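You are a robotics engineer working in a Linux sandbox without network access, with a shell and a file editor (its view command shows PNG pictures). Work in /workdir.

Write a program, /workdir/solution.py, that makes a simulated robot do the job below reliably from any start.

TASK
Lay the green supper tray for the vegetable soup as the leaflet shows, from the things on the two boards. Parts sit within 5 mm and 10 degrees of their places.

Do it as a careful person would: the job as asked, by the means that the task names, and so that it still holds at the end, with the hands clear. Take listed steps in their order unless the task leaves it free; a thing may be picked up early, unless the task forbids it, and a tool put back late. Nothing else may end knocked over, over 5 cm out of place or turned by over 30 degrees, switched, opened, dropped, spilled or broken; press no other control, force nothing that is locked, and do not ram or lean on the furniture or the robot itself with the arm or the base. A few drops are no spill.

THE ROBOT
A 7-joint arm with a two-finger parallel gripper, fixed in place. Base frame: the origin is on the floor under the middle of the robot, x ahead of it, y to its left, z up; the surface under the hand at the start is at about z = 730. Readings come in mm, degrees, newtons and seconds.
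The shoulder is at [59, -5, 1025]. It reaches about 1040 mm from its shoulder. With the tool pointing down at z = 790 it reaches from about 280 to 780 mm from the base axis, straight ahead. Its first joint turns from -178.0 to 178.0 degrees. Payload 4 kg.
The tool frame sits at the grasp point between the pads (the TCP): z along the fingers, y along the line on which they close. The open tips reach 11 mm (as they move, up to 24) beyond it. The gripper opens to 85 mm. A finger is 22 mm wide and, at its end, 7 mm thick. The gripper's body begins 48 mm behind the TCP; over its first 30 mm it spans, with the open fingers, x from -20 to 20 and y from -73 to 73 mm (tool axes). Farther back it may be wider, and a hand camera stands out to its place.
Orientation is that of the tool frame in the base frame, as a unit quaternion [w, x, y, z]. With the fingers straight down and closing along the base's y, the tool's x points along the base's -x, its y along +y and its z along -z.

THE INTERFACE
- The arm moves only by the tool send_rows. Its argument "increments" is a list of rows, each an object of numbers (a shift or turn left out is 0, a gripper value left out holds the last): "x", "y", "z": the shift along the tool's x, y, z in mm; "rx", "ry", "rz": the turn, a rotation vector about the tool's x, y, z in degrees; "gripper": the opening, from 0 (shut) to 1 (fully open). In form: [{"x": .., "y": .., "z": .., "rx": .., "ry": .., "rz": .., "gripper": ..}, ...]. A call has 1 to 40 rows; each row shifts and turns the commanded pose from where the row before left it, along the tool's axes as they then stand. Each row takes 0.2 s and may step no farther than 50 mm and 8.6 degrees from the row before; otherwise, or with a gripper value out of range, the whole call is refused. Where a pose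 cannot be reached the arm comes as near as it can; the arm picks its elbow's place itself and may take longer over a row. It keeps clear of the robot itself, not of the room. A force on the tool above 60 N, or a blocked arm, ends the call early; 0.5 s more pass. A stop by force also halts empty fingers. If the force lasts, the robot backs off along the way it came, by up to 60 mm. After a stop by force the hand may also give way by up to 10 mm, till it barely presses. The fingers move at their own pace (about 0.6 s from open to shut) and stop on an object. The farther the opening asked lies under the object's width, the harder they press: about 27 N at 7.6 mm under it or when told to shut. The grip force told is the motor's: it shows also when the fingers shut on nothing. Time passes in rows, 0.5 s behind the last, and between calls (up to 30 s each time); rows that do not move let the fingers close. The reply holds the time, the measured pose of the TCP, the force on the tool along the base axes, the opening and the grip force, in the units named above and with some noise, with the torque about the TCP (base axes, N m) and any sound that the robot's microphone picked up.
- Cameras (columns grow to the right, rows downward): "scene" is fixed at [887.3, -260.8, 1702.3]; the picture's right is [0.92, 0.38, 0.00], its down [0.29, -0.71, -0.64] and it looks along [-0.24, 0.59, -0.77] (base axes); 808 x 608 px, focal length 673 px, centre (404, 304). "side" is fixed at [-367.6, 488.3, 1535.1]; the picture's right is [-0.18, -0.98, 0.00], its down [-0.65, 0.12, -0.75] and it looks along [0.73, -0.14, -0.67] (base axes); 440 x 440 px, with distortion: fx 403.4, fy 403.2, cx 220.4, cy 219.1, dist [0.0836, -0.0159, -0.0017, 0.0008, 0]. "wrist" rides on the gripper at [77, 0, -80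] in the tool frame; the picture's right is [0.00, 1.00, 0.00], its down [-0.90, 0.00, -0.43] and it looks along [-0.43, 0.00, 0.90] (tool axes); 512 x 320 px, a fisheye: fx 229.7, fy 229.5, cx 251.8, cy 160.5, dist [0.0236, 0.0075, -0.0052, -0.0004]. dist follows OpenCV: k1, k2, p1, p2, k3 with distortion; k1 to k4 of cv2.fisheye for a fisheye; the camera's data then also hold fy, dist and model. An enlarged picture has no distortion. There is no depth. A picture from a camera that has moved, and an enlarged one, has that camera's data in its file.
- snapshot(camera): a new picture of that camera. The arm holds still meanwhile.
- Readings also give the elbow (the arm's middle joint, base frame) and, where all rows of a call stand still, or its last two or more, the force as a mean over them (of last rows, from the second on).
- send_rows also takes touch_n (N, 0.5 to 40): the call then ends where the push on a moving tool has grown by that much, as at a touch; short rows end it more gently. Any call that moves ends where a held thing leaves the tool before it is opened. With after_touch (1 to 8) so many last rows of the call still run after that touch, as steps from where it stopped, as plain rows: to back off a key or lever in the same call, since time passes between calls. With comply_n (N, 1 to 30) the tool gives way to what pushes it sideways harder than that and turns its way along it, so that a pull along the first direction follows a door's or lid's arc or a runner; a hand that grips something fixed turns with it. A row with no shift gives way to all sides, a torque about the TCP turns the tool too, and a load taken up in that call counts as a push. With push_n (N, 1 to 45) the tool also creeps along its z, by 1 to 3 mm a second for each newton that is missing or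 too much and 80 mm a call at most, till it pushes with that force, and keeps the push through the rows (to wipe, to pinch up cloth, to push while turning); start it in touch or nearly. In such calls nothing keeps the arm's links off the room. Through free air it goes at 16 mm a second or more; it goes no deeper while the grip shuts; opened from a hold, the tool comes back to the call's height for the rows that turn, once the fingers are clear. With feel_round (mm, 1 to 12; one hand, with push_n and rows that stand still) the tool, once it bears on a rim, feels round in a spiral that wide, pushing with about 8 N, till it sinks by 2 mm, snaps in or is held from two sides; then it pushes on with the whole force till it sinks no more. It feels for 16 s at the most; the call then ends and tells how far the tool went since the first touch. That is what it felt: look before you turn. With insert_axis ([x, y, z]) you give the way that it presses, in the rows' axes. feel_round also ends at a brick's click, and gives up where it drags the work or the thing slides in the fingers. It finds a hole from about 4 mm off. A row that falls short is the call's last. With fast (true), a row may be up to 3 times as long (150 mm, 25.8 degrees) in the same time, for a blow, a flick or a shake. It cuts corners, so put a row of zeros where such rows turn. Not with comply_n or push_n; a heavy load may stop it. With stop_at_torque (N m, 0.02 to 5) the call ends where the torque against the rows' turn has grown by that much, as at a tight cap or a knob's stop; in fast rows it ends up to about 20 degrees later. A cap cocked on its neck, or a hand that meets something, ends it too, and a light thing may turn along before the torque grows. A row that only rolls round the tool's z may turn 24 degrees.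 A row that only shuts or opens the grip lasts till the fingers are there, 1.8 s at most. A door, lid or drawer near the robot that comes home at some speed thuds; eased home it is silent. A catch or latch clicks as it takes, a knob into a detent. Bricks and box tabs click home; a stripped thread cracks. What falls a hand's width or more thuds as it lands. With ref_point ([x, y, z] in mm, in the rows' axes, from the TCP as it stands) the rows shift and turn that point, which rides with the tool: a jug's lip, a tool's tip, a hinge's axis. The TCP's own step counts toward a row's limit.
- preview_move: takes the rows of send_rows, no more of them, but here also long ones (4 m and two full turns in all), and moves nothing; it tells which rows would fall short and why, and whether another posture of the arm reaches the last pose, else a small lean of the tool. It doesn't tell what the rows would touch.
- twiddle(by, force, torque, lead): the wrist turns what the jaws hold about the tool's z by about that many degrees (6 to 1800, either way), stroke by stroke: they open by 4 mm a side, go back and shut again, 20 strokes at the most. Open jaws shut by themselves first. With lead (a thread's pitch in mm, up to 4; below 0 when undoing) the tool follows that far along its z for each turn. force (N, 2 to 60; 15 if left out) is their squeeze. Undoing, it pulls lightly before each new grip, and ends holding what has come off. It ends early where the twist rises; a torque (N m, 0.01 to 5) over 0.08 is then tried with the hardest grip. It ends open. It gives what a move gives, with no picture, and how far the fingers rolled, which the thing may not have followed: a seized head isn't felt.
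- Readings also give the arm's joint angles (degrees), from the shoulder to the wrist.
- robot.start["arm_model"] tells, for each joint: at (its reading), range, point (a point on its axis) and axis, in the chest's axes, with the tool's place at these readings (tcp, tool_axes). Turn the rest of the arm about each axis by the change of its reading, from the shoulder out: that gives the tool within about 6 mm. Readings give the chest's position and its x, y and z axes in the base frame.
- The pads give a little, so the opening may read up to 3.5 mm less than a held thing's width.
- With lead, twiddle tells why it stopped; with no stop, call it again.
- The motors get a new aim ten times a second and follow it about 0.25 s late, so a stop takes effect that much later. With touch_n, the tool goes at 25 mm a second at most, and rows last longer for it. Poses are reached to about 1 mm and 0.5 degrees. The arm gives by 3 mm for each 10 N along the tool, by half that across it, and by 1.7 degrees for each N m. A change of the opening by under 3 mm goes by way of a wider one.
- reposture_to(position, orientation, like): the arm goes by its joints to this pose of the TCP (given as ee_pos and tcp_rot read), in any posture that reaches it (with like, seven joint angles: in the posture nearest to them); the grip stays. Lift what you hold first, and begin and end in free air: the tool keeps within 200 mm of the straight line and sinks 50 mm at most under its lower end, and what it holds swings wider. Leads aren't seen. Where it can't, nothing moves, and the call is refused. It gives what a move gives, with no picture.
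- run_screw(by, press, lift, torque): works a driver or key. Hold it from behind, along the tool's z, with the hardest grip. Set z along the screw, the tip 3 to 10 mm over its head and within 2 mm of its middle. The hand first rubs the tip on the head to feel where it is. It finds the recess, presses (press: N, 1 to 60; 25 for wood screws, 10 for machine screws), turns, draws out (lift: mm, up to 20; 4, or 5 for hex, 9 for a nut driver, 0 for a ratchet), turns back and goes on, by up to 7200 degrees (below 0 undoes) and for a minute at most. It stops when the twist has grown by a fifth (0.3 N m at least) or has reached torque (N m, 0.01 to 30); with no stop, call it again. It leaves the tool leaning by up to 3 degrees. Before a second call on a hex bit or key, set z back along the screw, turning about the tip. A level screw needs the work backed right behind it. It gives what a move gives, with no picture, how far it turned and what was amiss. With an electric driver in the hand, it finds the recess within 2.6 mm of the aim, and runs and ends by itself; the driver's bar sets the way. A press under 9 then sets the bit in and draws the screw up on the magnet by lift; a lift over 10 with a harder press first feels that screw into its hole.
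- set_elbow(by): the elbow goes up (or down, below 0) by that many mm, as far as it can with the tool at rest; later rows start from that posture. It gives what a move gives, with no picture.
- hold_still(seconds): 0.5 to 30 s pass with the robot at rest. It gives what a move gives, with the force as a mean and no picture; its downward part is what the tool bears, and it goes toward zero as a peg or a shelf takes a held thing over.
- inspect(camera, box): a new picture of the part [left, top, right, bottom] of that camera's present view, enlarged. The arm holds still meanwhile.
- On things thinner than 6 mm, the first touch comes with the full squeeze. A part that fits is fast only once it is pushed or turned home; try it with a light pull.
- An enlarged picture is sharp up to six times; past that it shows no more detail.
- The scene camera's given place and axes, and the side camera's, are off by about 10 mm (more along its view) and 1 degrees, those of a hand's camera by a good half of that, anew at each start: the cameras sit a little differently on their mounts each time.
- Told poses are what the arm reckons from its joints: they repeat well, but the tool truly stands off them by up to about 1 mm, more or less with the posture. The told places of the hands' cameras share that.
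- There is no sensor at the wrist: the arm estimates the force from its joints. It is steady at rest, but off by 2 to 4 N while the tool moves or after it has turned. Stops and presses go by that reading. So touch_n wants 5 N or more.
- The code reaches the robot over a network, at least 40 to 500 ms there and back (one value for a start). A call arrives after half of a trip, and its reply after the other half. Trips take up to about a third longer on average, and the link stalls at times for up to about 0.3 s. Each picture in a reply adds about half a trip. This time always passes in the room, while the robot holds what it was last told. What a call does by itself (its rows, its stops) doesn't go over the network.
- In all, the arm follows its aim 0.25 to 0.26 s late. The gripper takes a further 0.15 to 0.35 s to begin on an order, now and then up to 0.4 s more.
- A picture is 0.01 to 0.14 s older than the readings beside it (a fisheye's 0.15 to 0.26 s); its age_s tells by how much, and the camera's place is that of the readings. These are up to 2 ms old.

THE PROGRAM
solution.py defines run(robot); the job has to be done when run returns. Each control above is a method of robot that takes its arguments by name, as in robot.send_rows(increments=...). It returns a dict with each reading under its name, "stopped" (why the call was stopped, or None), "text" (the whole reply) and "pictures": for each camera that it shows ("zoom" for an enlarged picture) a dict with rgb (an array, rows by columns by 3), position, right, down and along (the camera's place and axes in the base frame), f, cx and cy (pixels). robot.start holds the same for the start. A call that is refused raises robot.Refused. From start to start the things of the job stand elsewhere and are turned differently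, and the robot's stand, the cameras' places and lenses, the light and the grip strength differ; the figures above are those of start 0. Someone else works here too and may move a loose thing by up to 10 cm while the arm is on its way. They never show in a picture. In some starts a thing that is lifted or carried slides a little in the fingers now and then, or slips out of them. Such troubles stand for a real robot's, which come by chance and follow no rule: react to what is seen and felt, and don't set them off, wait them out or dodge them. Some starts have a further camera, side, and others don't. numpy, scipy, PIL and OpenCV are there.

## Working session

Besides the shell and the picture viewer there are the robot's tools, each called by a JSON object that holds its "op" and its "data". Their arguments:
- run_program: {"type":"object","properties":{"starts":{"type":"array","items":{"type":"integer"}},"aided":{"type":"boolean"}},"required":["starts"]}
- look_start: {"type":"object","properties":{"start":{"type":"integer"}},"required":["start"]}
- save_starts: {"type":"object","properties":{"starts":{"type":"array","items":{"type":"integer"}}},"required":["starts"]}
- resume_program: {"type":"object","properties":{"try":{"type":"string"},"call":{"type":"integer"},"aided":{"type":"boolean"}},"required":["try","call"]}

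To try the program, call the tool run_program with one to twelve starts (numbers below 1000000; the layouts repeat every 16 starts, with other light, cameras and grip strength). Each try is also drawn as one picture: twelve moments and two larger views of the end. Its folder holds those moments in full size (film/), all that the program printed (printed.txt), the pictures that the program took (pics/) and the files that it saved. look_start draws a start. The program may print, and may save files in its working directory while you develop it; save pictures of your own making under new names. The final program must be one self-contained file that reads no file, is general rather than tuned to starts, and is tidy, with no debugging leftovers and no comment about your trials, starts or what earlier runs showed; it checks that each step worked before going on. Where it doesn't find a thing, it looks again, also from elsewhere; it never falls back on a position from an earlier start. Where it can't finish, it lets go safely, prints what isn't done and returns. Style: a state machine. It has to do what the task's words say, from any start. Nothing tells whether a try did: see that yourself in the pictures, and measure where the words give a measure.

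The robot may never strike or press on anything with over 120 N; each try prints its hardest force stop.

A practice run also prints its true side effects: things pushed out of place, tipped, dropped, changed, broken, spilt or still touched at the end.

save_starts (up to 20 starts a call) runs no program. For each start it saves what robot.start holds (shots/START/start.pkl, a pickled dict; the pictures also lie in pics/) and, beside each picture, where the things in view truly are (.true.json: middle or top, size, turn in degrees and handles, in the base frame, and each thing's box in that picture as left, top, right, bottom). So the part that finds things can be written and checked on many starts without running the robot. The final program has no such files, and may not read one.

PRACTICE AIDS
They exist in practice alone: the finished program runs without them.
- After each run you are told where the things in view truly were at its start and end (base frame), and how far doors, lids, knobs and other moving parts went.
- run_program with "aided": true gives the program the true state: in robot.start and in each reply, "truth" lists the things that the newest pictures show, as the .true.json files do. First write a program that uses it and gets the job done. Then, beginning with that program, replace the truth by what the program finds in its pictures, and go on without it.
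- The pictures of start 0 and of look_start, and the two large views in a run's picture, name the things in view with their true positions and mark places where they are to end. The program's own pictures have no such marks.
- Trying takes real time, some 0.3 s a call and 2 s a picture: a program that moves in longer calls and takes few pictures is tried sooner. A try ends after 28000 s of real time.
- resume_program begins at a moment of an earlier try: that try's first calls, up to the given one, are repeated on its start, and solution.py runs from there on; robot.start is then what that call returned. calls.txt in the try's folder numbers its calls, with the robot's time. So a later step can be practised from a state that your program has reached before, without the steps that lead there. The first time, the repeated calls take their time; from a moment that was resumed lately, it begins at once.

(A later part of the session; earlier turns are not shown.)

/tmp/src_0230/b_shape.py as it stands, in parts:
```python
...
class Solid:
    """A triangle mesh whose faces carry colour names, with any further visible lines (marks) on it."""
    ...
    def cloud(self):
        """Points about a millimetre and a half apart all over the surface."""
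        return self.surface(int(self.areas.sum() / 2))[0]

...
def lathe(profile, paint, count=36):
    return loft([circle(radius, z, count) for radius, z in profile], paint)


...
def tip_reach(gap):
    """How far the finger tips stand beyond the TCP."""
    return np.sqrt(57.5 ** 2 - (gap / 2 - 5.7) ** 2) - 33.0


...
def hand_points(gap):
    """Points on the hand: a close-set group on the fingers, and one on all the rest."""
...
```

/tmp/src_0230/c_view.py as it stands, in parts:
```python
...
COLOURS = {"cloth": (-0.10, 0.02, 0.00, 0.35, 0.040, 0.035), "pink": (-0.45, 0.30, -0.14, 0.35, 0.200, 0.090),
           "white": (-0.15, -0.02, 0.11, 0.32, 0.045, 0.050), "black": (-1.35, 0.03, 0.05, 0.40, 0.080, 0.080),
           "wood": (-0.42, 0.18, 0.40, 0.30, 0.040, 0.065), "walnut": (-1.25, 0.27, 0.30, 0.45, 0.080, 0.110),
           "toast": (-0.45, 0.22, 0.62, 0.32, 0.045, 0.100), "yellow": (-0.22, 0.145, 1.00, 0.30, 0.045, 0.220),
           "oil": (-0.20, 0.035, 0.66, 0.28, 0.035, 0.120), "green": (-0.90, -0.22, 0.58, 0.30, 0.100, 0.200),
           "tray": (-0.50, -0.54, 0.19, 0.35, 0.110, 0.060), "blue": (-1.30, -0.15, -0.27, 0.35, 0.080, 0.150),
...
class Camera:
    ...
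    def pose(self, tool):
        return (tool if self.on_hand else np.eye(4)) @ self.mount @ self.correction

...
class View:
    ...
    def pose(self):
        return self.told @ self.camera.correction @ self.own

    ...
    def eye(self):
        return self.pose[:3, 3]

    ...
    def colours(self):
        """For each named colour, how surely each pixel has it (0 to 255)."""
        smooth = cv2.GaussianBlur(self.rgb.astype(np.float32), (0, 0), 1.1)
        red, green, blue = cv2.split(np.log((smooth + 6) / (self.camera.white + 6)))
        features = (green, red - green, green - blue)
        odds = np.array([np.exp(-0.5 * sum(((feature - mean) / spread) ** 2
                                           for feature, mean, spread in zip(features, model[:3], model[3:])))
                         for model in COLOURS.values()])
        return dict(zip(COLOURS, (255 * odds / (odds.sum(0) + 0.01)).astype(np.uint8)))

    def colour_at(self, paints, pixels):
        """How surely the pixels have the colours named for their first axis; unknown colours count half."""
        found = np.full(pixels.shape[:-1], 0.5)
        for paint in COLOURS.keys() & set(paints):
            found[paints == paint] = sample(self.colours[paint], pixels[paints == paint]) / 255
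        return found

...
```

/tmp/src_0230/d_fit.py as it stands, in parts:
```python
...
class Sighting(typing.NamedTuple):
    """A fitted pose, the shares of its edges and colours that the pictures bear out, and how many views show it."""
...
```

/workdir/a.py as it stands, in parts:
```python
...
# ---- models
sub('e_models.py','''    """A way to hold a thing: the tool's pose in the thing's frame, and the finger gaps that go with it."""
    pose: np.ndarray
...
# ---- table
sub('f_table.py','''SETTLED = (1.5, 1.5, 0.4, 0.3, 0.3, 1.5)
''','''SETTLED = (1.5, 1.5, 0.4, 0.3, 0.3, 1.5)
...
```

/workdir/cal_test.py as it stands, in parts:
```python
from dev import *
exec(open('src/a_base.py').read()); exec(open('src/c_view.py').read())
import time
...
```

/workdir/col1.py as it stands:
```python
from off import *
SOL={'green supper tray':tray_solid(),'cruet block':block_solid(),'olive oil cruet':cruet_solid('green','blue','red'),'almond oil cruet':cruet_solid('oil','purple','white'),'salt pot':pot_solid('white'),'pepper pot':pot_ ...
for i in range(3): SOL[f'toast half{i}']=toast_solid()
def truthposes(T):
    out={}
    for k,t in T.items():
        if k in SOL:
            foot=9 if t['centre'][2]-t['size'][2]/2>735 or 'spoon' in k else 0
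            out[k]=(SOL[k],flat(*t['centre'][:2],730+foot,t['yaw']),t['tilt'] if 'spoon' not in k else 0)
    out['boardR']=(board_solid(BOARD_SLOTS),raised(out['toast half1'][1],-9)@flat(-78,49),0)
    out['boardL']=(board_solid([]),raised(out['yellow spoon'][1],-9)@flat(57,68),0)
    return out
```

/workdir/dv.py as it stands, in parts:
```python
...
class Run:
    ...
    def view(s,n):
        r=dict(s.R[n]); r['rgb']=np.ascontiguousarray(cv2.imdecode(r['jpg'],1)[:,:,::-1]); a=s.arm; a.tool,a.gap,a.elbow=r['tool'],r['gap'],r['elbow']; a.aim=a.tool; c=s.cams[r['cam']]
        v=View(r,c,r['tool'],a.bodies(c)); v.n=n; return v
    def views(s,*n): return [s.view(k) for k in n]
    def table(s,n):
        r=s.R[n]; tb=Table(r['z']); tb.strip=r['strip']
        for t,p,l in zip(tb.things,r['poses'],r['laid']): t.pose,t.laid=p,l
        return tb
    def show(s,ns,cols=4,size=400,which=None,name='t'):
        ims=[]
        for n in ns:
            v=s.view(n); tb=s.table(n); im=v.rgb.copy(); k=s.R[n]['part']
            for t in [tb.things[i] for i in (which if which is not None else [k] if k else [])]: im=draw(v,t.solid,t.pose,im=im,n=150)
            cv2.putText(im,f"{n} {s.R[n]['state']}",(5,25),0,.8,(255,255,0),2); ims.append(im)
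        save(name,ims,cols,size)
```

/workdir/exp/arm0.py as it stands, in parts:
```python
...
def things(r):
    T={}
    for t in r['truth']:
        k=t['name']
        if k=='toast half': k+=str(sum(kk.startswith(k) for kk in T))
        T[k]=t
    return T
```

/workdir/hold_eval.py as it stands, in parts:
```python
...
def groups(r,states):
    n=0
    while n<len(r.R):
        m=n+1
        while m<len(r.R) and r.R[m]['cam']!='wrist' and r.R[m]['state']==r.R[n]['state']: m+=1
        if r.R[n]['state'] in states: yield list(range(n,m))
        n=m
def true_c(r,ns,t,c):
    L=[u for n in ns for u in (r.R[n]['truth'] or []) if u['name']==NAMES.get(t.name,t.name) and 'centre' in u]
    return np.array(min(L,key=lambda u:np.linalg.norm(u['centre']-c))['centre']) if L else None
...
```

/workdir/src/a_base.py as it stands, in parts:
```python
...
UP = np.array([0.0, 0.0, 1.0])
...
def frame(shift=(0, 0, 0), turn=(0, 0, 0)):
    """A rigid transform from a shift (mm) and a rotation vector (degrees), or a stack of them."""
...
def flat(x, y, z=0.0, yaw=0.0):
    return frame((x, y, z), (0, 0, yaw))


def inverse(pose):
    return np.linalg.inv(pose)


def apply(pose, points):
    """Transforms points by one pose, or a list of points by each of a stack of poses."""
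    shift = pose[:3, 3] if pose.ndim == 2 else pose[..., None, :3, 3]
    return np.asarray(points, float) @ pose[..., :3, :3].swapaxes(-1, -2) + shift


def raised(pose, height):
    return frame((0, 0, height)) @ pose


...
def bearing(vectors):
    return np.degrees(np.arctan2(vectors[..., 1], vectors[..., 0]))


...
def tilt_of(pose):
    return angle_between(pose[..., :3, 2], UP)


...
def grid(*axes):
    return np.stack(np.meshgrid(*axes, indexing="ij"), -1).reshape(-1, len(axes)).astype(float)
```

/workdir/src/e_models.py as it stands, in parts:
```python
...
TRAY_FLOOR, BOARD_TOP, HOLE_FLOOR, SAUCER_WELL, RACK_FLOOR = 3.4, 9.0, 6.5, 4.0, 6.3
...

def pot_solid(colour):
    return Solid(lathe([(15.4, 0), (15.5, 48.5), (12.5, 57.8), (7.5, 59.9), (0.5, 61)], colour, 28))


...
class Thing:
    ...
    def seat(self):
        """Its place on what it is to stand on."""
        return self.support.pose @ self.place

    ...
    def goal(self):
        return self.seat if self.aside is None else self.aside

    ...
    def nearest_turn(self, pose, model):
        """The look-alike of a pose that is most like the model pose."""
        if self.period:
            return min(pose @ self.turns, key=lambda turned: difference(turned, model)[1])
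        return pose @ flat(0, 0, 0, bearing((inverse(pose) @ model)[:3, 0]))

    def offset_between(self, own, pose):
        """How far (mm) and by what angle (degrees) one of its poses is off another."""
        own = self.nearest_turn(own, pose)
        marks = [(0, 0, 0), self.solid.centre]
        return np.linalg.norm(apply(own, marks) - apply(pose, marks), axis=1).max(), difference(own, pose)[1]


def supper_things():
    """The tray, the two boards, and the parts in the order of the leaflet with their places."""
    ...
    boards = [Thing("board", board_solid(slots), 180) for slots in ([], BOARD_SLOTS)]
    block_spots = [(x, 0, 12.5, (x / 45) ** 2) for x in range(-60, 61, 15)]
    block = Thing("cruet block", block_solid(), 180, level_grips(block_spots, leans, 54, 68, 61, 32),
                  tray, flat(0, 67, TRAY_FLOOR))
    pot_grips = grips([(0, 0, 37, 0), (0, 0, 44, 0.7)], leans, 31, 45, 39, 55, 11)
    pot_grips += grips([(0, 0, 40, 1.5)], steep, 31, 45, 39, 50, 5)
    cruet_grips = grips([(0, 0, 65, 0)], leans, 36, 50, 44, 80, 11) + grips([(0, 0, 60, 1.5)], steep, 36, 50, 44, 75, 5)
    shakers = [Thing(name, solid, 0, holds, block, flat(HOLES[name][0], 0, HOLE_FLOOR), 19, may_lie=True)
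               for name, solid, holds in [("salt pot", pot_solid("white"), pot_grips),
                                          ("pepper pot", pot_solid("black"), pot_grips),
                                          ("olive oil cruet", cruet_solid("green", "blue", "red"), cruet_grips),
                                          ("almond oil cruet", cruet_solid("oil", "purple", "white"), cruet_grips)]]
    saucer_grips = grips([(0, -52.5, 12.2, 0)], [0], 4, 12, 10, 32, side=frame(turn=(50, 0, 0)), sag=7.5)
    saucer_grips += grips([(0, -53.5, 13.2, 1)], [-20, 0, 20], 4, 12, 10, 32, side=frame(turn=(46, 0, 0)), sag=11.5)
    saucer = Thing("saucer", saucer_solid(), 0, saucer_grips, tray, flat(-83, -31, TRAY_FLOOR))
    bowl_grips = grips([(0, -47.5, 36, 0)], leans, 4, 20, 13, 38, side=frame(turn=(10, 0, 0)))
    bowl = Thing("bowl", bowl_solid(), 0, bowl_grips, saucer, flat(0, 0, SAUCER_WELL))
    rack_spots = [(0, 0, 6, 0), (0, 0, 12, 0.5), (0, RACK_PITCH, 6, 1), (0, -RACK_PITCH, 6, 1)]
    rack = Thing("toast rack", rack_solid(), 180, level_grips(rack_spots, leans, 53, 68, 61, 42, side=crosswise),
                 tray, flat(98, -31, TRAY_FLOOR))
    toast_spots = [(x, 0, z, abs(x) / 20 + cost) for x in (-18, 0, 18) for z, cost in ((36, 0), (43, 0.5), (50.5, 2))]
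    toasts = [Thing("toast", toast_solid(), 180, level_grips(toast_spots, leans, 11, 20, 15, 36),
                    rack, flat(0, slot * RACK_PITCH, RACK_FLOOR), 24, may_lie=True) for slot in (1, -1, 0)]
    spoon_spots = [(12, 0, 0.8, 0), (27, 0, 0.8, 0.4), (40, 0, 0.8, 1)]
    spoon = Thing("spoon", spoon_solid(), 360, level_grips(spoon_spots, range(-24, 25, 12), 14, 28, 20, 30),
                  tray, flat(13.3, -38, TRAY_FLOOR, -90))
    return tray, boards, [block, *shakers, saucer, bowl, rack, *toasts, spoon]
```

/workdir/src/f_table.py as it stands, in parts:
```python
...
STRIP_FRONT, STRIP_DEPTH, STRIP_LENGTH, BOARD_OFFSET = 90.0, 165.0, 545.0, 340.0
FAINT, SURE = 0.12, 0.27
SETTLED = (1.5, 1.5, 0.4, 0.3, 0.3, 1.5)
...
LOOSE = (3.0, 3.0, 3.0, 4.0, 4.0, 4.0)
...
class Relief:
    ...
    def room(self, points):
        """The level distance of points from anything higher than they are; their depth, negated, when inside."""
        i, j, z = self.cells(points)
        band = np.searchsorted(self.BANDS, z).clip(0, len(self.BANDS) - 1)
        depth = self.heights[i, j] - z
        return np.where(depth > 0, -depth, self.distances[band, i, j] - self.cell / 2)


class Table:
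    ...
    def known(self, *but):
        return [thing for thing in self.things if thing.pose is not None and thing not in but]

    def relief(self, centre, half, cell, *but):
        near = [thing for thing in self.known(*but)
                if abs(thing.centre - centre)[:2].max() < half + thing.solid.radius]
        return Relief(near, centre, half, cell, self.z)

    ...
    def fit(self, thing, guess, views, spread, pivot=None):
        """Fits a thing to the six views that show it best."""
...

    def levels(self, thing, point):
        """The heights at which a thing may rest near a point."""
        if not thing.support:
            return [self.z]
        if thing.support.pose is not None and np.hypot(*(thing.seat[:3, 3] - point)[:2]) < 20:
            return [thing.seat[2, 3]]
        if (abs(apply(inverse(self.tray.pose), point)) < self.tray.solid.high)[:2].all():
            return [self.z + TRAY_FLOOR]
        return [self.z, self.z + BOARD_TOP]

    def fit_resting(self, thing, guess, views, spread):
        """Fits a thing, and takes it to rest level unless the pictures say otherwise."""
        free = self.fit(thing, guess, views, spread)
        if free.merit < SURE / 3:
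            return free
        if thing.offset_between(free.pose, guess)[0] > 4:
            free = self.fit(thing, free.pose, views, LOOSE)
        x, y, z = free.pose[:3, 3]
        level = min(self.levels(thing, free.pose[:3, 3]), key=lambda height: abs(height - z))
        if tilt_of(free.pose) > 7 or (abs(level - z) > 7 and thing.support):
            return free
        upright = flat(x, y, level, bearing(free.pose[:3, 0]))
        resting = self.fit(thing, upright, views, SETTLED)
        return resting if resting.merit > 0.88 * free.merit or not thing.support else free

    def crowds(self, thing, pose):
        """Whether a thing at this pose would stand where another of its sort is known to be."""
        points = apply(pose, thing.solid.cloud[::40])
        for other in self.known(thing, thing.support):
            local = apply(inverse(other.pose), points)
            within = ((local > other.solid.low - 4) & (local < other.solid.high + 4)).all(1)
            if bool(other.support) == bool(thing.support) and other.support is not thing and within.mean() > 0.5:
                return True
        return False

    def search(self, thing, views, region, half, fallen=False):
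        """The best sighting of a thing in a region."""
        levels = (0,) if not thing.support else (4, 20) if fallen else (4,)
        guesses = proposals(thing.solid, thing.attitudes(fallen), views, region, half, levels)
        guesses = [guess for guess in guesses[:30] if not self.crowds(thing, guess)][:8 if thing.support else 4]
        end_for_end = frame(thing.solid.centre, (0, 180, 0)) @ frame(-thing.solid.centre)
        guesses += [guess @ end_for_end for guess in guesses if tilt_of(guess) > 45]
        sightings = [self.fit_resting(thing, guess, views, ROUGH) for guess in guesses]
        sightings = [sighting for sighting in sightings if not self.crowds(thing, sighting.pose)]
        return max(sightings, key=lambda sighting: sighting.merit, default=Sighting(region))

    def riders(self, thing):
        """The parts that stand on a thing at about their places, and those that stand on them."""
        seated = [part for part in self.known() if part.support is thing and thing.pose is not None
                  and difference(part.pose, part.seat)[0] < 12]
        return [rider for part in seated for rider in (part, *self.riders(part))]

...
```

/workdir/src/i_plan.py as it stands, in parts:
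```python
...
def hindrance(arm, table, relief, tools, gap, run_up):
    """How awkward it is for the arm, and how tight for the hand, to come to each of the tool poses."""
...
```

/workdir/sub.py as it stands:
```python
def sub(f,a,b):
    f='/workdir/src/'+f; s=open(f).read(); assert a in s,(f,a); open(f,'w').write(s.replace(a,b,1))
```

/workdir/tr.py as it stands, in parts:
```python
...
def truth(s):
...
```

```bash
cd /workdir && grep -h 'inspect APPROACH' -B0 runs/01[45]_*/log.txt | awk '{print $7}' | sort -n | uniq -c | tail -22 | tr '\n' ';'; for d in runs/01[45]_*; do awk '/^INSPECT spoon/{f=1} f&&/inspect APPROACH/{print; exit}' $d/log.txt | cut -c1-130; done; cat > t1.py <<'E'
from dv import *
r=Run('015_start40')
n=[i for i,x in enumerate(r.R) if x['state']=='align' and x['part']==14][0]
tb=r.table(n); p=tb.things[14]; arm=r.arm; r.view(n)
rel=tb.relief(p.goal[:3,3],300,1.5,p)
for g in p.grips:
    T=p.goal@g.hanging
    for dz in (0,-1.7):
        t=raised(T,dz); ways=t[None,None]@frame(grid([0],[0],np.linspace(-g.run_up,0,4)))
        f,rest=hand_points(round(g.release)); f=apply(ways,f); rest=apply(ways[:,::3],rest)-4*UP
        print(apply(g.pose,(0,0,tip_reach(14))).round(0),round(180-tilt_of(T)),dz,'fingers',rel.room(f).min().round(1),'rest',rel.room(rest).min().round(1),'cost',hindrance(arm,tb,rel,t[None],g.release,g.run_up).round(1),end=' | ')
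    print()
E
python t1.py
```

```text
      1 2.3;      2 2.4;      3 2.5;      1 2.6;      1 2.8;      3 2.9;      4 3.0;      1 3.2;      1 3.5;      1 3.6;      1 4.0;      1 4.3;      1 4.6;      3 4.9;      1 5.7;      1 6.9;      1 7.6;      1 7.7;      2 8.4;      1 9.6;      1 10.3;      1 13.0;  => inspect APPROACH cpu 0.8 cost 5.7 lean 0 strain 0.0 at [-388.   -73.2    9.1] tilt 0 grip [40.   0.   0.8] TRUE err [ 1.2 -1.
  => inspect APPROACH cpu 0.8 cost 7.6 lean 0 strain 0.2 at [-379.1  -73.9    8.9] tilt 0 grip [40.   0.   0.8] TRUE err [ 0.1 -0.
  => inspect APPROACH cpu 0.7 cost 13.0 lean 0 strain 0.2 at [-418.3  -64.4    9.1] tilt 0 grip [40.   0.   0.8] TRUE err [0.5 0.3
  => inspect APPROACH cpu 0.8 cost 7.7 lean 0 strain 0.0 at [-392.4  -82.9    9.1] tilt 0 grip [40.   0.   0.8] TRUE err [-0.4 -1.
  => inspect APPROACH cpu 0.8 cost 10.3 lean 0 strain 0.0 at [-396.   -69.     8.9] tilt 0 grip [40.   0.   0.8] TRUE err [-2.   0
  => inspect APPROACH cpu 0.8 cost 6.9 lean 0 strain 0.0 at [-399.4  -60.9    8.7] tilt 0 grip [40.   0.   0.8] TRUE err [-1.2  1.
  => inspect APPROACH cpu 0.7 cost 8.4 lean 0 strain 0.1 at [-391.9  -80.5    9.2] tilt 0 grip [40.   0.   0.8] TRUE err [-0.7 -0.
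[12.  0.  5.] 24 0 fingers 9.8 rest -10.1 cost [38.3] | [12.  0.  5.] 24 -1.7 fingers -0.8 rest -11.8 cost [45.8] | 
[12.  0.  5.] 24 0 fingers 8.8 rest -16.3 cost [25.5] | [12.  0.  5.] 24 -1.7 fingers -0.8 rest -18.0 cost [33.7] | 
[27.  0.  5.] 24 0 fingers 9.8 rest 6.7 cost [27.8] | [27.  0.  5.] 24 -1.7 fingers -0.8 rest 6.7 cost [33.2] | 
[27.  0.  5.] 24 0 fingers 9.8 rest -21.0 cost [34.1] | [27.  0.  5.] 24 -1.7 fingers -0.8 rest -22.7 cost [42.8] | 
[40.  0.  5.] 24 0 fingers 8.8 rest 17.2 cost [32.6] | [40.  0.  5.] 24 -1.7 fingers -0.8 rest 17.2 cost [32.7] | 
[40.  0.  5.] 24 0 fingers 9.8 rest -16.1 cost [25.2] | [40.  0.  5.] 24 -1.7 fingers -0.8 rest -17.8 cost [33.5] | 
[12.  0.  3.] 12 0 fingers 9.8 rest -15.4 cost [42.1] | [12.  0.  3.] 12 -1.7 fingers -0.8 rest -17.1 cost [50.7] | 
[12.  0.  3.] 12 0 fingers 9.8 rest -18.0 cost [28.5] | [12.  0.  3.] 12 -1.7 fingers -0.8 rest -19.7 cost [36.9] | 
[27.  0.  3.] 12 0 fingers 9.8 rest -12.6 cost [40.4] | [27.  0.  3.] 12 -1.7 fingers -0.8 rest -14.3 cost [48.8] | 
[27.  0.  3.] 12 0 fingers 9.8 rest -14.6 cost [22.8] | [27.  0.  3.] 12 -1.7 fingers -0.8 rest -16.3 cost [30.9] | 
[40.  0.  3.] 12 0 fingers 8.8 rest 9.8 cost [23.5] | [40.  0.  3.] 12 -1.7 fingers -0.8 rest 9.8 cost [29.3] | 
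[40.  0.  3.] 12 0 fingers 9.8 rest -18.0 cost [28.4] | [40.  0.  3.] 12 -1.7 fingers -0.8 rest -19.7 cost [36.8] | 
[12.  0.  1.] 0 0 fingers 9.8 rest -16.5 cost [45.] | [12.  0.  1.] 0 -1.7 fingers -0.8 rest -18.2 cost [53.3] | 
[12.  0.  1.] 0 0 fingers 9.8 rest -16.5 cost [26.8] | [12.  0.  1.] 0 -1.7 fingers -0.8 rest -18.2 cost [35.1] | 
[27.  0.  1.] 0 0 fingers 10.9 rest -9.1 cost [33.8] | [27.  0.  1.] 0 -1.7 fingers -0.8 rest -10.8 cost [41.4] | 
[27.  0.  1.] 0 0 fingers 10.9 rest -9.1 cost [16.2] | [27.  0.  1.] 0 -1.7 fingers -0.8 rest -10.8 cost [23.8] | 
[40.  0.  1.] 0 0 fingers 8.8 rest 0.8 cost [23.6] | [40.  0.  1.] 0 -1.7 fingers -0.8 rest 0.8 cost [28.9] | 
[40.  0.  1.] 0 0 fingers 8.8 rest 0.8 cost [6.6] | [40.  0.  1.] 0 -1.7 fingers -0.8 rest 0.8 cost [12.] | 
[12.  0.  3.] 12 0 fingers 9.8 rest -18.0 cost [49.8] | [12.  0.  3.] 12 -1.7 fingers -0.8 rest -19.7 cost [58.2] | 
[12.  0.  3.] 12 0 fingers 9.8 rest -15.4 cost [42.1] | [12.  0.  3.] 12 -1.7 fingers -0.8 rest -17.1 cost [50.7] | 
[27.  0.  3.] 12 0 fingers 9.8 rest -14.6 cost [43.9] | [27.  0.  3.] 12 -1.7 fingers -0.8 rest -16.3 cost [52.1] | 
[27.  0.  3.] 12 0 fingers 9.8 rest -12.6 cost [40.4] | [27.  0.  3.] 12 -1.7 fingers -0.8 rest -14.3 cost [48.8] | 
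[40.  0.  3.] 12 0 fingers 9.8 rest -18.0 cost [49.5] | [40.  0.  3.] 12 -1.7 fingers -0.8 rest -19.7 cost [57.9] | 
[40.  0.  3.] 12 0 fingers 8.8 rest 9.8 cost [23.5] | [40.  0.  3.] 12 -1.7 fingers -0.8 rest 9.8 cost [29.3] | 
[12.  0.  5.] 24 0 fingers 8.8 rest -16.3 cost [47.5] | [12.  0.  5.] 24 -1.7 fingers -0.8 rest -18.0 cost [55.8] | 
[12.  0.  5.] 24 0 fingers 9.8 rest -10.1 cost [38.3] | [12.  0.  5.] 24 -1.7 fingers -0.8 rest -11.8 cost [46.1] | 
[27.  0.  5.] 24 0 fingers 9.8 rest -21.0 cost [56.2] | [27.  0.  5.] 24 -1.7 fingers -0.8 rest -22.7 cost [64.9] | 
[27.  0.  5.] 24 0 fingers 9.8 rest 6.7 cost [27.8] | [27.  0.  5.] 24 -1.7 fingers -0.8 rest 6.7 cost [33.2] | 
[40.  0.  5.] 24 0 fingers 9.8 rest -16.1 cost [47.3] | [40.  0.  5.] 24 -1.7 fingers -0.8 rest -17.8 cost [55.5] | 
[40.  0.  5.] 24 0 fingers 8.8 rest 17.2 cost [32.6] | [40.  0.  5.] 24 -1.7 fingers -0.8 rest 17.2 cost [32.7] | 
```

```bash
cd /workdir && cat sub.py && cat > e1.py <<'E'
from sub import sub
sub('c_view.py','''        return dict(zip(COLOURS, (255 * odds / (odds.sum(0) + 0.01)).astype(np.uint8)))
''','''        shares = dict(zip(COLOURS, (255 * odds / (odds.sum(0) + 0.01)).astype(np.uint8)))
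        return dict(shares, dark=shares["black"] + shares["walnut"])
''')
sub('c_view.py','for paint in COLOURS.keys() & set(paints):','for paint in self.colours.keys() & set(paints):')
sub('e_models.py','''def pot_solid(colour):
    return Solid(lathe([(15.4, 0), (15.5, 48.5), (12.5, 57.8), (7.5, 59.9), (0.5, 61)], colour, 28))
''','''def pot_solid(side, top):
    return Solid(lathe([(15.4, 0), (15.5, 48.5), (12.5, 57.8), (7.5, 59.9), (0.5, 61)], [side] * 2 + [top] * 4, 28))
''')
sub('e_models.py','pot_solid("white")','pot_solid("white", "white")')
sub('e_models.py','pot_solid("black")','pot_solid("dark", "black")')
sub('e_models.py','spoon_spots = [(12, 0, 0.8, 0), (27, 0, 0.8, 0.4), (40, 0, 0.8, 1)]','spoon_spots = [(27, 0, 0.8, 0), (40, 0, 0.8, 0.4), (49, 0, 0.8, 1)]')
E
python e1.py; python t1.py | grep '^\[4[09].  0.  1'; cat det4.py; python - <<'E'
from dv import *
tray,boards,parts=supper_things(); tray.pose=np.eye(4)
for p in parts:
    p.pose=p.seat
    pts=apply(inverse(p.support.pose)@p.pose,p.solid.cloud[::40]); o=p.support.solid
    print(p.name,((pts>o.low-4)&(pts<o.high+4)).all(1).mean().round(3)*100)
E
```

```text
def sub(f,a,b):
    f='/workdir/src/'+f; s=open(f).read(); assert a in s,(f,a); open(f,'w').write(s.replace(a,b,1))
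[40.  0.  1.] 0 0 fingers 8.8 rest 0.8 cost [23.6] | [40.  0.  1.] 0 -1.7 fingers -0.8 rest 0.8 cost [28.9] | 
[40.  0.  1.] 0 0 fingers 8.8 rest 0.8 cost [6.6] | [40.  0.  1.] 0 -1.7 fingers -0.8 rest 0.8 cost [12.] | 
[49.  0.  1.] 0 0 fingers -0.7 rest 8.8 cost [24.5] | [49.  0.  1.] 0 -1.7 fingers -2.4 rest 8.8 cost [28.] | 
[49.  0.  1.] 0 0 fingers -0.7 rest 8.8 cost [7.9] | [49.  0.  1.] 0 -1.7 fingers -2.4 rest 8.8 cost [11.5] | 
from col1 import *
NAME={'tray':'green supper tray','saucer':'yellow saucer','bowl':'yellow bowl','spoon':'yellow spoon'}
def err(t,pose,P):
    ks=[k for k in P if k.startswith({'toast':'toast half'}.get(t.name,NAME.get(t.name,t.name)))]
    c=lambda p: apply(p,t.solid.centre); k=min(ks,key=lambda k:np.linalg.norm(c(P[k][1])-c(pose)))
    return c(pose)-c(P[k][1]),wrap(bearing(pose[:3,0])-bearing(P[k][1][:3,0]),t.period or .01),P[k][2]
if __name__=='__main__':
  for s in map(int,sys.argv[1:]):
    V,T,z,arm=survey(s); P=truthposes(T); F=P['green supper tray'][1]; tb=Table(z); t0=time.time(); tb.strip=flat(*F[:2,3],z,bearing(F[:3,0]))@flat(12,-15,0,4)
    ok=tb.take_stock(V)
    print(s,ok,np.round(apply(inverse(F),tb.strip[:3,3])[:2]),round(bearing(tb.strip[:3,0])),' '.join('--' if t.pose is None else f"{np.hypot(*err(t,t.pose,P)[0][:2]):.0f},{abs(err(t,t.pose,P)[1]):.0f}" for t in tb.things),[round(apply(inverse(F),b.centre)[0]) for b in tb.boards if b.pose is not None],round(time.time()-t0),flush=True)
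    pickle.dump([t.pose for t in tb.things],open(f'/tmp/poses{s}.pkl','wb'))
cruet block 54.400000000000006
salt pot 39.5
pepper pot 39.5
olive oil cruet 28.999999999999996
almond oil cruet 28.999999999999996
saucer 91.10000000000001
bowl 33.800000000000004
toast rack 69.0
toast 31.3
toast 31.3
toast 31.3
spoon 80.7
```

```bash
cd /workdir && cat > e2.py <<'E'
from sub import sub
sub('e_models.py','(49, 0, 0.8, 1)]','(46, 0, 1.2, 1)]')
sub('f_table.py','''        free = self.fit(thing, guess, views, spread)
        if free.merit < SURE / 3:
            return free
        if thing.offset_between(free.pose, guess)[0] > 4:
            free = self.fit(thing, free.pose, views, LOOSE)
        x, y, z = free.pose[:3, 3]
        level = min(self.levels(thing, free.pose[:3, 3]), key=lambda height: abs(height - z))
        if tilt_of(free.pose) > 7 or (abs(level - z) > 7 and thing.support):
            return free
        upright = flat(x, y, level, bearing(free.pose[:3, 0]))
        resting = self.fit(thing, upright, views, SETTLED)
        return resting if resting.merit > 0.88 * free.merit or not thing.support else free

    def crowds(self, thing, pose):
        """Whether a thing at this pose would stand where another of its sort is known to be."""
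        points = apply(pose, thing.solid.cloud[::40])
        for other in self.known(thing, thing.support):
            local = apply(inverse(other.pose), points)
            within = ((local > other.solid.low - 4) & (local < other.solid.high + 4)).all(1)
            if bool(other.support) == bool(thing.support) and other.support is not thing and within.mean() > 0.5:
                return True
        return False
''','''        free = self.fit(thing, guess, views, spread)
        if free.merit < SURE / 3:
            return free
        starts = [free.pose]
        if thing.offset_between(free.pose, guess)[0] > 4:
            free = self.fit(thing, free.pose, views, LOOSE)
            starts = [free.pose, guess]
        rests = [self.fit(thing, self.levelled(thing, pose), views, SETTLED) for pose in starts if tilt_of(pose) < 20]
        resting = max(rests, key=lambda sighting: sighting.merit, default=free)
        needed = 0 if not thing.support else 0.7 if self.riders(thing) else 0.88
        return resting if resting.merit > needed * free.merit else free

    def is_vacant(self, thing, pose):
        """Whether a pose is near the strip, and not where another thing of this one's sort is known to be."""
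        points = apply(pose, thing.solid.cloud[::40])
        for other in self.known(thing):
            local = apply(inverse(other.pose), points)
            within = ((local > other.solid.low - 4) & (local < other.solid.high + 4)).all(1)
            if bool(other.support) == bool(thing.support) and other.support is not thing and within.mean() > 0.55:
                return False
        x, y, _ = apply(inverse(self.strip), points.mean(0))
        return abs(x) < STRIP_LENGTH + 50 and -2 * STRIP_FRONT < y < STRIP_DEPTH + 80
''')
sub('f_table.py','''    def levels(self, thing, point):
        """The heights at which a thing may rest near a point."""
        if not thing.support:
            return [self.z]
        if thing.support.pose is not None and np.hypot(*(thing.seat[:3, 3] - point)[:2]) < 20:
            return [thing.seat[2, 3]]
        if (abs(apply(inverse(self.tray.pose), point)) < self.tray.solid.high)[:2].all():
            return [self.z + TRAY_FLOOR]
        return [self.z, self.z + BOARD_TOP]
''','''    def levelled(self, thing, pose):
        """A pose set upright, at the nearest height at which the thing may rest there."""
        point = pose[:3, 3]
        if not thing.support:
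            level = self.z
        elif thing.support.pose is not None and np.hypot(*(thing.seat[:3, 3] - point)[:2]) < 20:
            level = thing.seat[2, 3]
        elif (abs(apply(inverse(self.tray.pose), point)) < self.tray.solid.high)[:2].all():
            level = self.z + TRAY_FLOOR
        else:
            level = self.z + BOARD_TOP * (point[2] > self.z + BOARD_TOP / 2)
        return flat(*point[:2], level, bearing(pose[:3, 0]))
''')
sub('f_table.py','if not self.crowds(thing, guess)][:8','if self.is_vacant(thing, guess)][:8')
sub('f_table.py','if not self.crowds(thing, sighting.pose)]','if self.is_vacant(thing, sighting.pose)]')
E
python e2.py; cat > ev2.py <<'E'
# track every part in inspect/verify/review view groups against the truth
from hold_eval import *
out=collections.defaultdict(list)
for d in sys.argv[1:]:
    r=Run(d)
    for ns in groups(r,('inspect','verify','review')):
        R=r.R[ns[0]]; V=r.views(*ns); tb=r.table(ns[0]); p=tb.things[R['part']]
        ch=[p]
        if R['state']=='verify':
            while ch[0].support: ch.insert(0,ch[0].support)
        if R['state']=='review': ch=[tb.tray]+tb.parts
        for t in ch:
            tc=true_c(r,ns,t,t.centre)
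            if tc is None or np.linalg.norm(tc-t.centre)>15: continue
            s=tb.fit_resting(t,t.pose,V,LOOSE); e=apply(s.pose,t.solid.centre)-tc-(0,0,tb.z-730)
            out[t.name,bool(tb.riders(t))].append(np.r_[e,tilt_of(s.pose),s.merit])
            if abs(e).max()>3.6 or tilt_of(s.pose)>3 or s.merit<.3: print(d,ns,R['state'],t.name,len(tb.riders(t)),e,round(tilt_of(s.pose),1),round(s.merit,2))
for k,v in out.items():
    v=np.array(v); print(k,len(v),'mean',v[:,:4].mean(0),'std',v[:,:4].std(0),'merit',np.percentile(v[:,4]*100,[0,5,50]))
E
time python ev2.py 015_start35 015_start37 015_start38 015_start33
```

```text
015_start37 [44, 45, 46] verify tray 2 [ 0.7 -3.8 -0.2] 0.2 0.53
015_start37 [182, 183, 184] verify toast rack 3 [-1.3  0.5 -0.2] 0.1 0.29
015_start37 [204] review toast rack 3 [-1.  -0.5  0.5] 0.2 0.23
015_start37 [204] review toast 0 [-1.6 -1.6  2.6] 5.1 0.62
015_start37 [247, 248, 249] verify tray 9 [-4.6 -0.1 -0.3] 0.1 0.4
015_start37 [297, 298, 299] inspect pepper pot 0 [-1.1  4.2 -5. ] 2.1 0.42
015_start37 [348, 349, 350] review toast rack 3 [-0.6 -0.3 -0.3] 0.0 0.3
015_start37 [351] review toast 0 [-0.8 -1.1  2.5] 3.7 0.69
015_start37 [351] review toast 0 [ 0.1  0.  -0.7] 0.1 0.29
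015_start37 [351] review toast 0 [-7.3  0.6  2.1] 9.9 0.57
015_start38 [211, 212, 213] inspect toast 0 [-1.   1.8 -3.6] 0.2 0.48
015_start38 [230, 231, 232] inspect toast 0 [-1.9 -1.6  1.3] 3.3 0.46
015_start38 [329] review toast rack 3 [ 0.4  2.6 -0.3] 0.1 0.21
015_start38 [329] review toast 0 [-3.2 -1.7 -0. ] 8.0 0.62
015_start33 [211] review toast rack 3 [-2.5 -0.1 -0.7] 9.2 0.43
015_start33 [211] review spoon 0 [ 0.7 -2.2  6.3] 4.8 0.79
('cruet block', False) 11 mean [-0.7  0.2 -0.4  0.2] std [0.9 1.  0.3 0.1] merit [70.7 72.6 75.3]
('tray', True) 63 mean [-0.4  0.6 -0.5  0.2] std [1.3 1.2 0.3 0.1] merit [36.5 43.1 50. ]
('salt pot', False) 20 mean [-0.5 -0.1  0.6  0.1] std [0.8 0.9 0.8 0.2] merit [54.  55.  75.2]
('cruet block', True) 28 mean [-0.4  0.3 -0.7  0.2] std [0.8 1.1 0.4 0.1] merit [55.5 56.4 64.4]
('pepper pot', False) 20 mean [-0.2  0.4 -0.   0.4] std [1.  1.2 1.2 0.5] merit [38.2 39.  45.2]
('olive oil cruet', False) 18 mean [-0.4 -0.2 -0.3  0.2] std [0.9 0.7 0.4 0.1] merit [40.  40.9 48.6]
('almond oil cruet', False) 18 mean [-0.4  0.3 -0.4  0.2] std [0.9 1.  0.3 0.1] merit [51.  54.1 58. ]
('saucer', False) 8 mean [-0.4 -0.2 -1.4  0.4] std [0.5 0.8 0.5 0.2] merit [64.  64.  67.2]
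('bowl', False) 14 mean [-0.3 -0.1 -0.4  0.1] std [1.  0.9 0.4 0.1] merit [36.  37.3 43.3]
('saucer', True) 11 mean [-0.1 -0.6 -1.9  0.1] std [0.6 0.8 0.3 0.1] merit [41.9 45.7 56.8]
('toast rack', False) 9 mean [-0.5  0.4 -0.2  0.1] std [1.  0.5 0.5 0. ] merit [43.9 46.1 52.4]
('toast', False) 54 mean [-0.3  0.3 -0.4  0.7] std [1.3 0.9 0.9 1.9] merit [28.9 35.1 48. ]
('toast rack', True) 22 mean [-0.5  0.2 -0.3  0.5] std [0.9 1.  0.3 1.9] merit [21.5 23.1 44.7]
('spoon', False) 14 mean [-0.7 -0.2  2.2  0.5] std [0.8 0.9 1.2 1.2] merit [69.8 70.4 74.8]
real	0m46.268s
user	0m42.558s
sys	0m1.694s
```

```bash
cd /workdir && cat > fin.py <<'E'
from dv import *
PL={'cruet block':(0,67),'salt pot':(-24,67),'pepper pot':(24,67),'olive oil cruet':(-73,67),'almond oil cruet':(73,67),'yellow saucer':(-83,-31),'yellow bowl':(-83,-31),'toast rack':(98,-31),'yellow spoon':(13.3,-38)}
for d in sys.argv[1:]:
    r=Run(d); T={}
    for R in r.R[-4:]:
        g=collections.defaultdict(list)
        for t in R['truth'] or []: g[t['name']].append(t)
        T.update({k:v for k,v in g.items() if len(v)>=len(T.get(k,[]))})
    t=T['green supper tray'][0]; F=flat(*t['centre'][:2],730,t['yaw']); F=r.table(-1).tray.nearest_turn(F,r.R[-1]['strip'])
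    print(d,' '.join(f"{k.split()[-1][:3] if 'yel' in k else k[:3]}{apply(inverse(F),T[k][0]['centre'])[:2]-PL[k]}" for k in PL if k in T),[apply(inverse(F),u['centre'])[:2]-(98,-31) for u in T['toast half']])
E
python fin.py 014_start0 014_start7 015_start33 015_start34 015_start37 015_start38 015_start40 | sed 's/array//g'; python -c "
from dv import *
r=Run('015_start37'); r.show([44,45,46,247,248,249,297,298],cols=4,size=420,which=[0,5])
"
```

```text
014_start0 cru[-0.5  0.9] sal[-1.2  1.1] pep[-0.4  0.1] oli[-0.3  1.4] alm[0.9 1.9] sau[-1.6 -0. ] bow[-1.6 -0. ] toa[-0.8 -1.4] spo[-0.4  2.2] [([-2. , 23.4]), ([-1.5, -0.7]), ([ -0.9, -26.2])]
014_start7 cru[-0.7  1.6] sal[0.7 0.2] pep[0.7 1.6] oli[-1.2  1.6] alm[-0.2  1.6] sau[0.3 0.6] bow[1.  1.3] toa[0.3 2. ] spo[-0.6  1.2] [([-0.4,  1.3]), ([  1. , -24.2]), ([-1.8, 26.8])]
015_start33 cru[0.8 1. ] sal[0.8 0.6] pep[0.8 1.4] oli[0.8 0.8] alm[-0.2  1.3] sau[-1.5 -0.5] bow[-1.5 -0.5] toa[0.5 0.7] spo[0.3 1.2] [([-1.9, 25.7]), ([ -1. , -25.3]), ([-0.5,  1.7])]
015_start34 cru[0.1 1.4] sal[0.2 2.9] pep[1.2 0.7] oli[0.8 1.9] alm[1.6 1.6] sau[0.6 2.5] bow[0.7 3.5] toa[-0.6  0.7] spo[-0.1  1.4] [([-1.6,  0.8]), ([ -1.5, -26.4]), ([-0.1, 24.7])]
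015_start37 cru[ 0.9 -0.5] sal[2.3 0.3] pep[0.3 0.8] oli[0.4 0.6] alm[ 1.5 -0.3] sau[-0.8  2.1] bow[-0.1  2.8] toa[-0.1 -0.7] spo[1.  0.7] [([ -1.7, -26.8]), ([-0.1, -2.1]), ([-0.6, 23.4])]
015_start38 cru[0.3 1.6] sal[0.9 0.3] pep[1.  1.5] oli[0.4 2. ] alm[1.5 1.2] sau[-0.1  1.4] bow[-0.1  1.4] toa[-1.5 -0.7] spo[-1.9  0.8] [([-1.3, 24.1]), ([ -1.6, -25.4]), ([-2.2, -1.4])]
015_start40 cru[-0.   0.9] sal[0.7 1.6] pep[0.7 1.6] oli[0.2 0.2] alm[0.5 2.3] sau[-0.4 -0.1] bow[-0.4 -1.5] toa[-0.4 -0.1] spo[0.8 1.2] [([-2.5, -0.8]), ([ -1.1, -26.3]), ([-1.1, 24.6])]
```

View /workdir/viz/t.png

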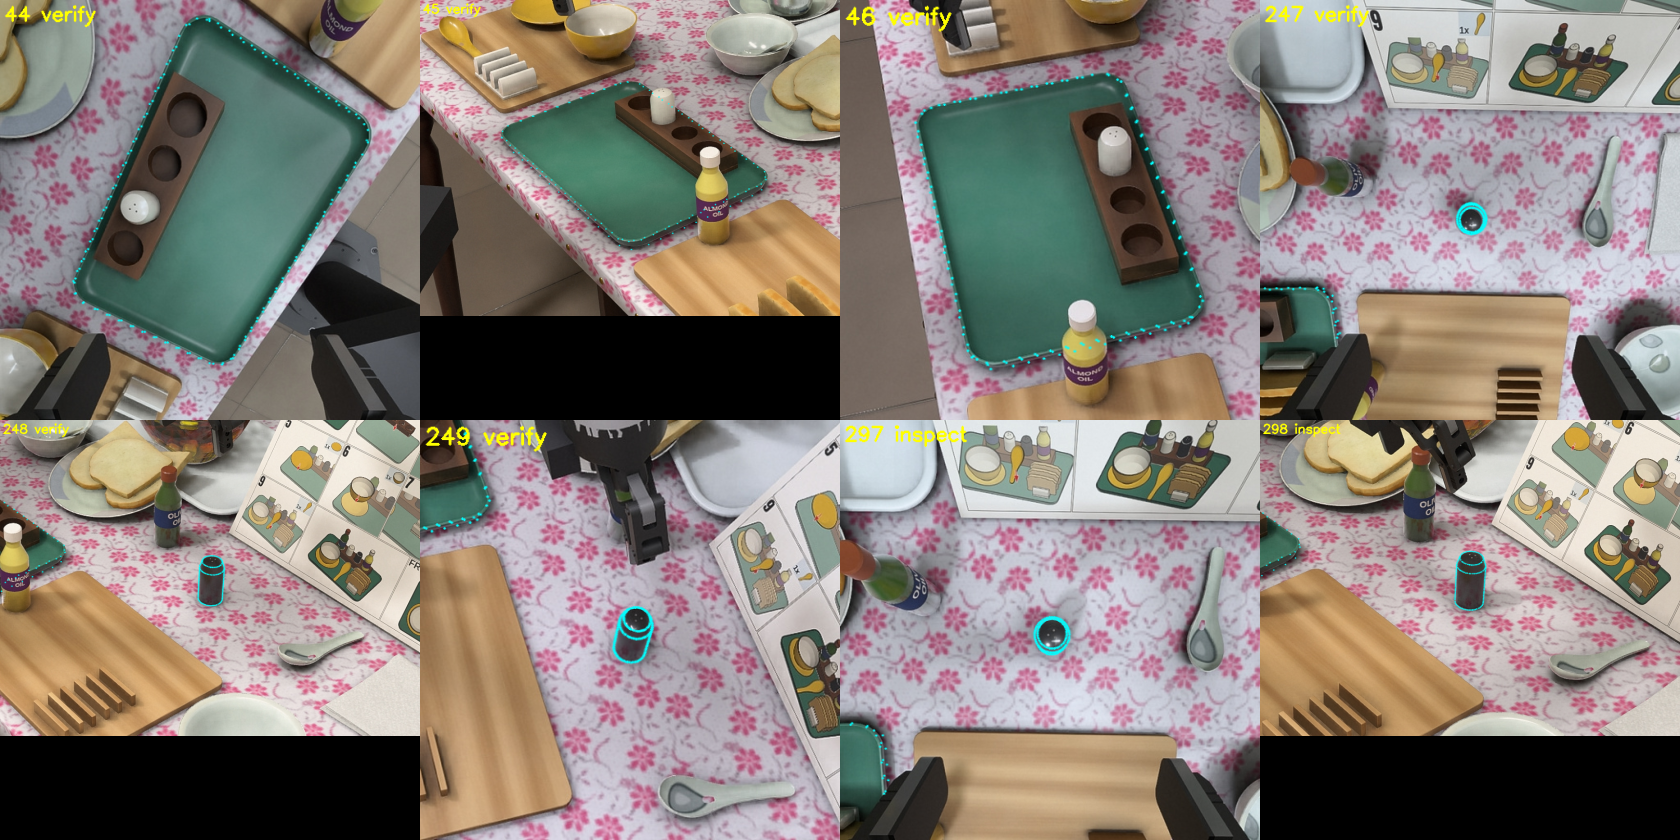

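```bash
cd /workdir && cat > rng.py <<'E'
from col1 import *
for s in range(16):
    T=TR.truth(s); P=truthposes(T); F=P['green supper tray'][1]
    print(s,' '.join(f"{k.split()[-2 if k[-1].isdigit() else 0][:3] if 'yel' not in k else k.split()[1][:3]}({int(apply(inverse(F),v[1][:3,3])[0])},{int(apply(inverse(F),v[1][:3,3])[1])})" for k,v in P.items() if 'tray' not in k and 'board' not in k and 'half' not in k))
E
python rng.py; cat > ev3.py <<'E'
from hold_eval import *
out=collections.defaultdict(list)
for d in sys.argv[1:]:
    r=Run(d)
    for ns in groups(r,('verify','align')):
        R=r.R[ns[0]]; V=r.views(*ns); tb=r.table(ns[0]); p=tb.things[R['part']]
        if R['state']=='align' and p.support is not tb.tray: continue
        e=[]
        for t in (tb.tray,p):
            tc=true_c(r,ns,t,t.centre)
            if tc is None: break
            s=tb.fit_resting(t,t.pose,V,LOOSE) if R['state']=='verify' or t is tb.tray else Sighting(t.pose)
            e.append((apply(s.pose,t.solid.centre)-tc)@tb.strip[:3,:3])
        if len(e)==2 and abs(e[1]).max()<8: out[d,R['state']].append(np.r_[e[0][:2],e[1][:2],(e[0]-e[1])[:2]])
for k,v in out.items(): v=np.array(v); print(k,len(v),'tray',v.mean(0)[:2],'part',v.mean(0)[2:4],'diff',v.mean(0)[4:],'std',v.std(0)[4:])
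E
python ev3.py 014_start0 014_start7 015_start33 015_start34 015_start37 015_start38 015_start40
```

```text
('014_start0', 'align') 8 tray [-0.6  0.3] part [ 0.2 -0.6] diff [-0.9  0.9] std [0.9 1.1]
('014_start0', 'verify') 12 tray [-0.3  0.6] part [0.3 0. ] diff [-0.6  0.6] std [0.4 0.4]
('014_start7', 'align') 12 tray [-0.7  0.6] part [-1.7 -0.2] diff [1.  0.8] std [2.1 0.6]
('014_start7', 'verify') 16 tray [-0.8  1.1] part [-0.7  0.1] diff [-0.  1.] std [0.4 0.4]
('015_start33', 'align') 8 tray [-0.3  0.7] part [-0.8 -0.1] diff [0.5 0.8] std [0.4 0.6]
('015_start33', 'verify') 12 tray [-0.6  0.9] part [-0.9  0.6] diff [0.4 0.3] std [0.3 0.3]
('015_start34', 'align') 8 tray [-1.1  1. ] part [-0.4 -0.3] diff [-0.7  1.4] std [0.9 0.9]
('015_start34', 'verify') 12 tray [-0.8  1. ] part [-0.5 -0.3] diff [-0.2  1.4] std [0.3 0.4]
('015_start37', 'align') 10 tray [ 0.4 -0.6] part [ 0.1 -0.6] diff [0.3 0.1] std [1.3 1.2]
('015_start37', 'verify') 21 tray [-0.3 -0.7] part [-0.4 -1.2] diff [0.1 0.5] std [1.1 1.1]
('015_start38', 'align') 12 tray [-2.2  1.1] part [-0.9 -0.4] diff [-1.2  1.4] std [0.8 0.7]
('015_start38', 'verify') 20 tray [-1.9  0.5] part [-0.8 -0.3] diff [-1.   0.8] std [0.5 0.6]
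('015_start40', 'align') 9 tray [-0.1  0.2] part [-0.3 -0.3] diff [0.2 0.6] std [0.5 0.9]
('015_start40', 'verify') 12 tray [-0.5  0.3] part [-0.7 -0.6] diff [0.2 0.9] std [0.4 0.5]Traceback (most recent call last):
  File "/workdir/rng.py", line 1, in <module>
    from col1 import *
  File "/workdir/col1.py", line 2, in <module>
    SOL={'green supper tray':tray_solid(),'cruet block':block_solid(),'olive oil cruet':cruet_solid('green','blue','red'),'almond oil cruet':cruet_solid('oil','purple','white'),'salt pot':pot_solid('white'),'pepper pot':pot_solid('black'),'yellow saucer':saucer_solid(),'yellow bowl':bowl_solid(),'toast rack':rack_solid(),'yellow spoon':spoon_solid()}
                                                                                                                                                                                            ~~~~~~~~~^^^^^^^^^
TypeError: pot_solid() missing 1 required positional argument: 'top'
```

```bash
cd /workdir && sed -i "s/pot_solid('white')/pot_solid('white','white')/; s/pot_solid('black')/pot_solid('dark','black')/" col1.py && python rng.py
```

```text
0 cru(304,41) oli(317,-31) sal(211,175) pep(336,-161) alm(209,-92) sau(-395,30) bow(-252,51) toa(-258,-89) spo(-389,-79)
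1 cru(306,104) oli(177,226) sal(342,208) pep(239,-71) alm(312,30) sau(-478,98) bow(-321,164) toa(-287,-13) spo(-428,-70)
2 cru(353,73) oli(295,-100) sal(234,169) pep(239,110) alm(509,-127) sau(-459,101) bow(-285,113) toa(-265,-37) spo(-410,-36)
3 cru(314,42) oli(261,-122) sal(330,-165) pep(245,-30) alm(198,232) sau(-407,54) bow(-234,168) toa(-263,-95) spo(-381,-64)
4 cru(304,70) oli(324,229) sal(193,-24) pep(364,-131) alm(286,-91) sau(-422,96) bow(-251,45) toa(-248,-62) spo(-379,-67)
5 cru(305,52) oli(208,232) sal(280,220) pep(341,184) alm(200,-16) sau(-413,124) bow(-256,120) toa(-272,-28) spo(-403,-26)
6 cru(299,64) oli(211,228) sal(257,-52) pep(298,-130) alm(510,-23) sau(-460,88) bow(-277,184) toa(-287,-77) spo(-403,-53)
7 cru(338,139) oli(265,2) sal(275,-120) pep(197,223) alm(239,-54) sau(-514,64) bow(-279,78) toa(-258,-26) spo(-386,-54)
8 cru(290,149) oli(288,-118) sal(250,41) pep(412,-151) alm(312,-24) sau(-415,39) bow(-263,13) toa(-223,-118) spo(-388,-103)
9 cru(308,98) oli(206,214) sal(265,-45) pep(444,129) alm(343,-65) sau(-470,55) bow(-281,72) toa(-243,-118) spo(-388,-114)
10 cru(299,138) oli(214,0) sal(507,-66) pep(248,-135) alm(423,76) sau(-411,143) bow(-246,-7) toa(-425,23) spo(-390,-45)
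11 cru(251,71) oli(502,-100) sal(222,-65) pep(446,95) alm(336,76) sau(-463,72) bow(-275,106) toa(-222,-70) spo(-380,-74)
12 cru(306,171) oli(182,211) sal(401,-100) pep(224,8) alm(516,-81) sau(-479,17) bow(-288,177) toa(-251,-32) spo(-388,-91)
13 cru(294,93) oli(224,27) sal(502,-2) pep(200,-61) alm(309,-63) sau(-474,98) bow(-271,160) toa(-327,29) spo(-388,-34)
14 cru(367,72) oli(311,-31) sal(223,-99) pep(476,-129) alm(287,-123) sau(-410,118) bow(-249,39) toa(-240,-66) spo(-385,-63)
15 cru(328,50) oli(258,-32) sal(246,160) pep(298,-121) alm(536,-62) sau(-405,57) bow(-247,93) toa(-265,-55) spo(-395,-50)
```

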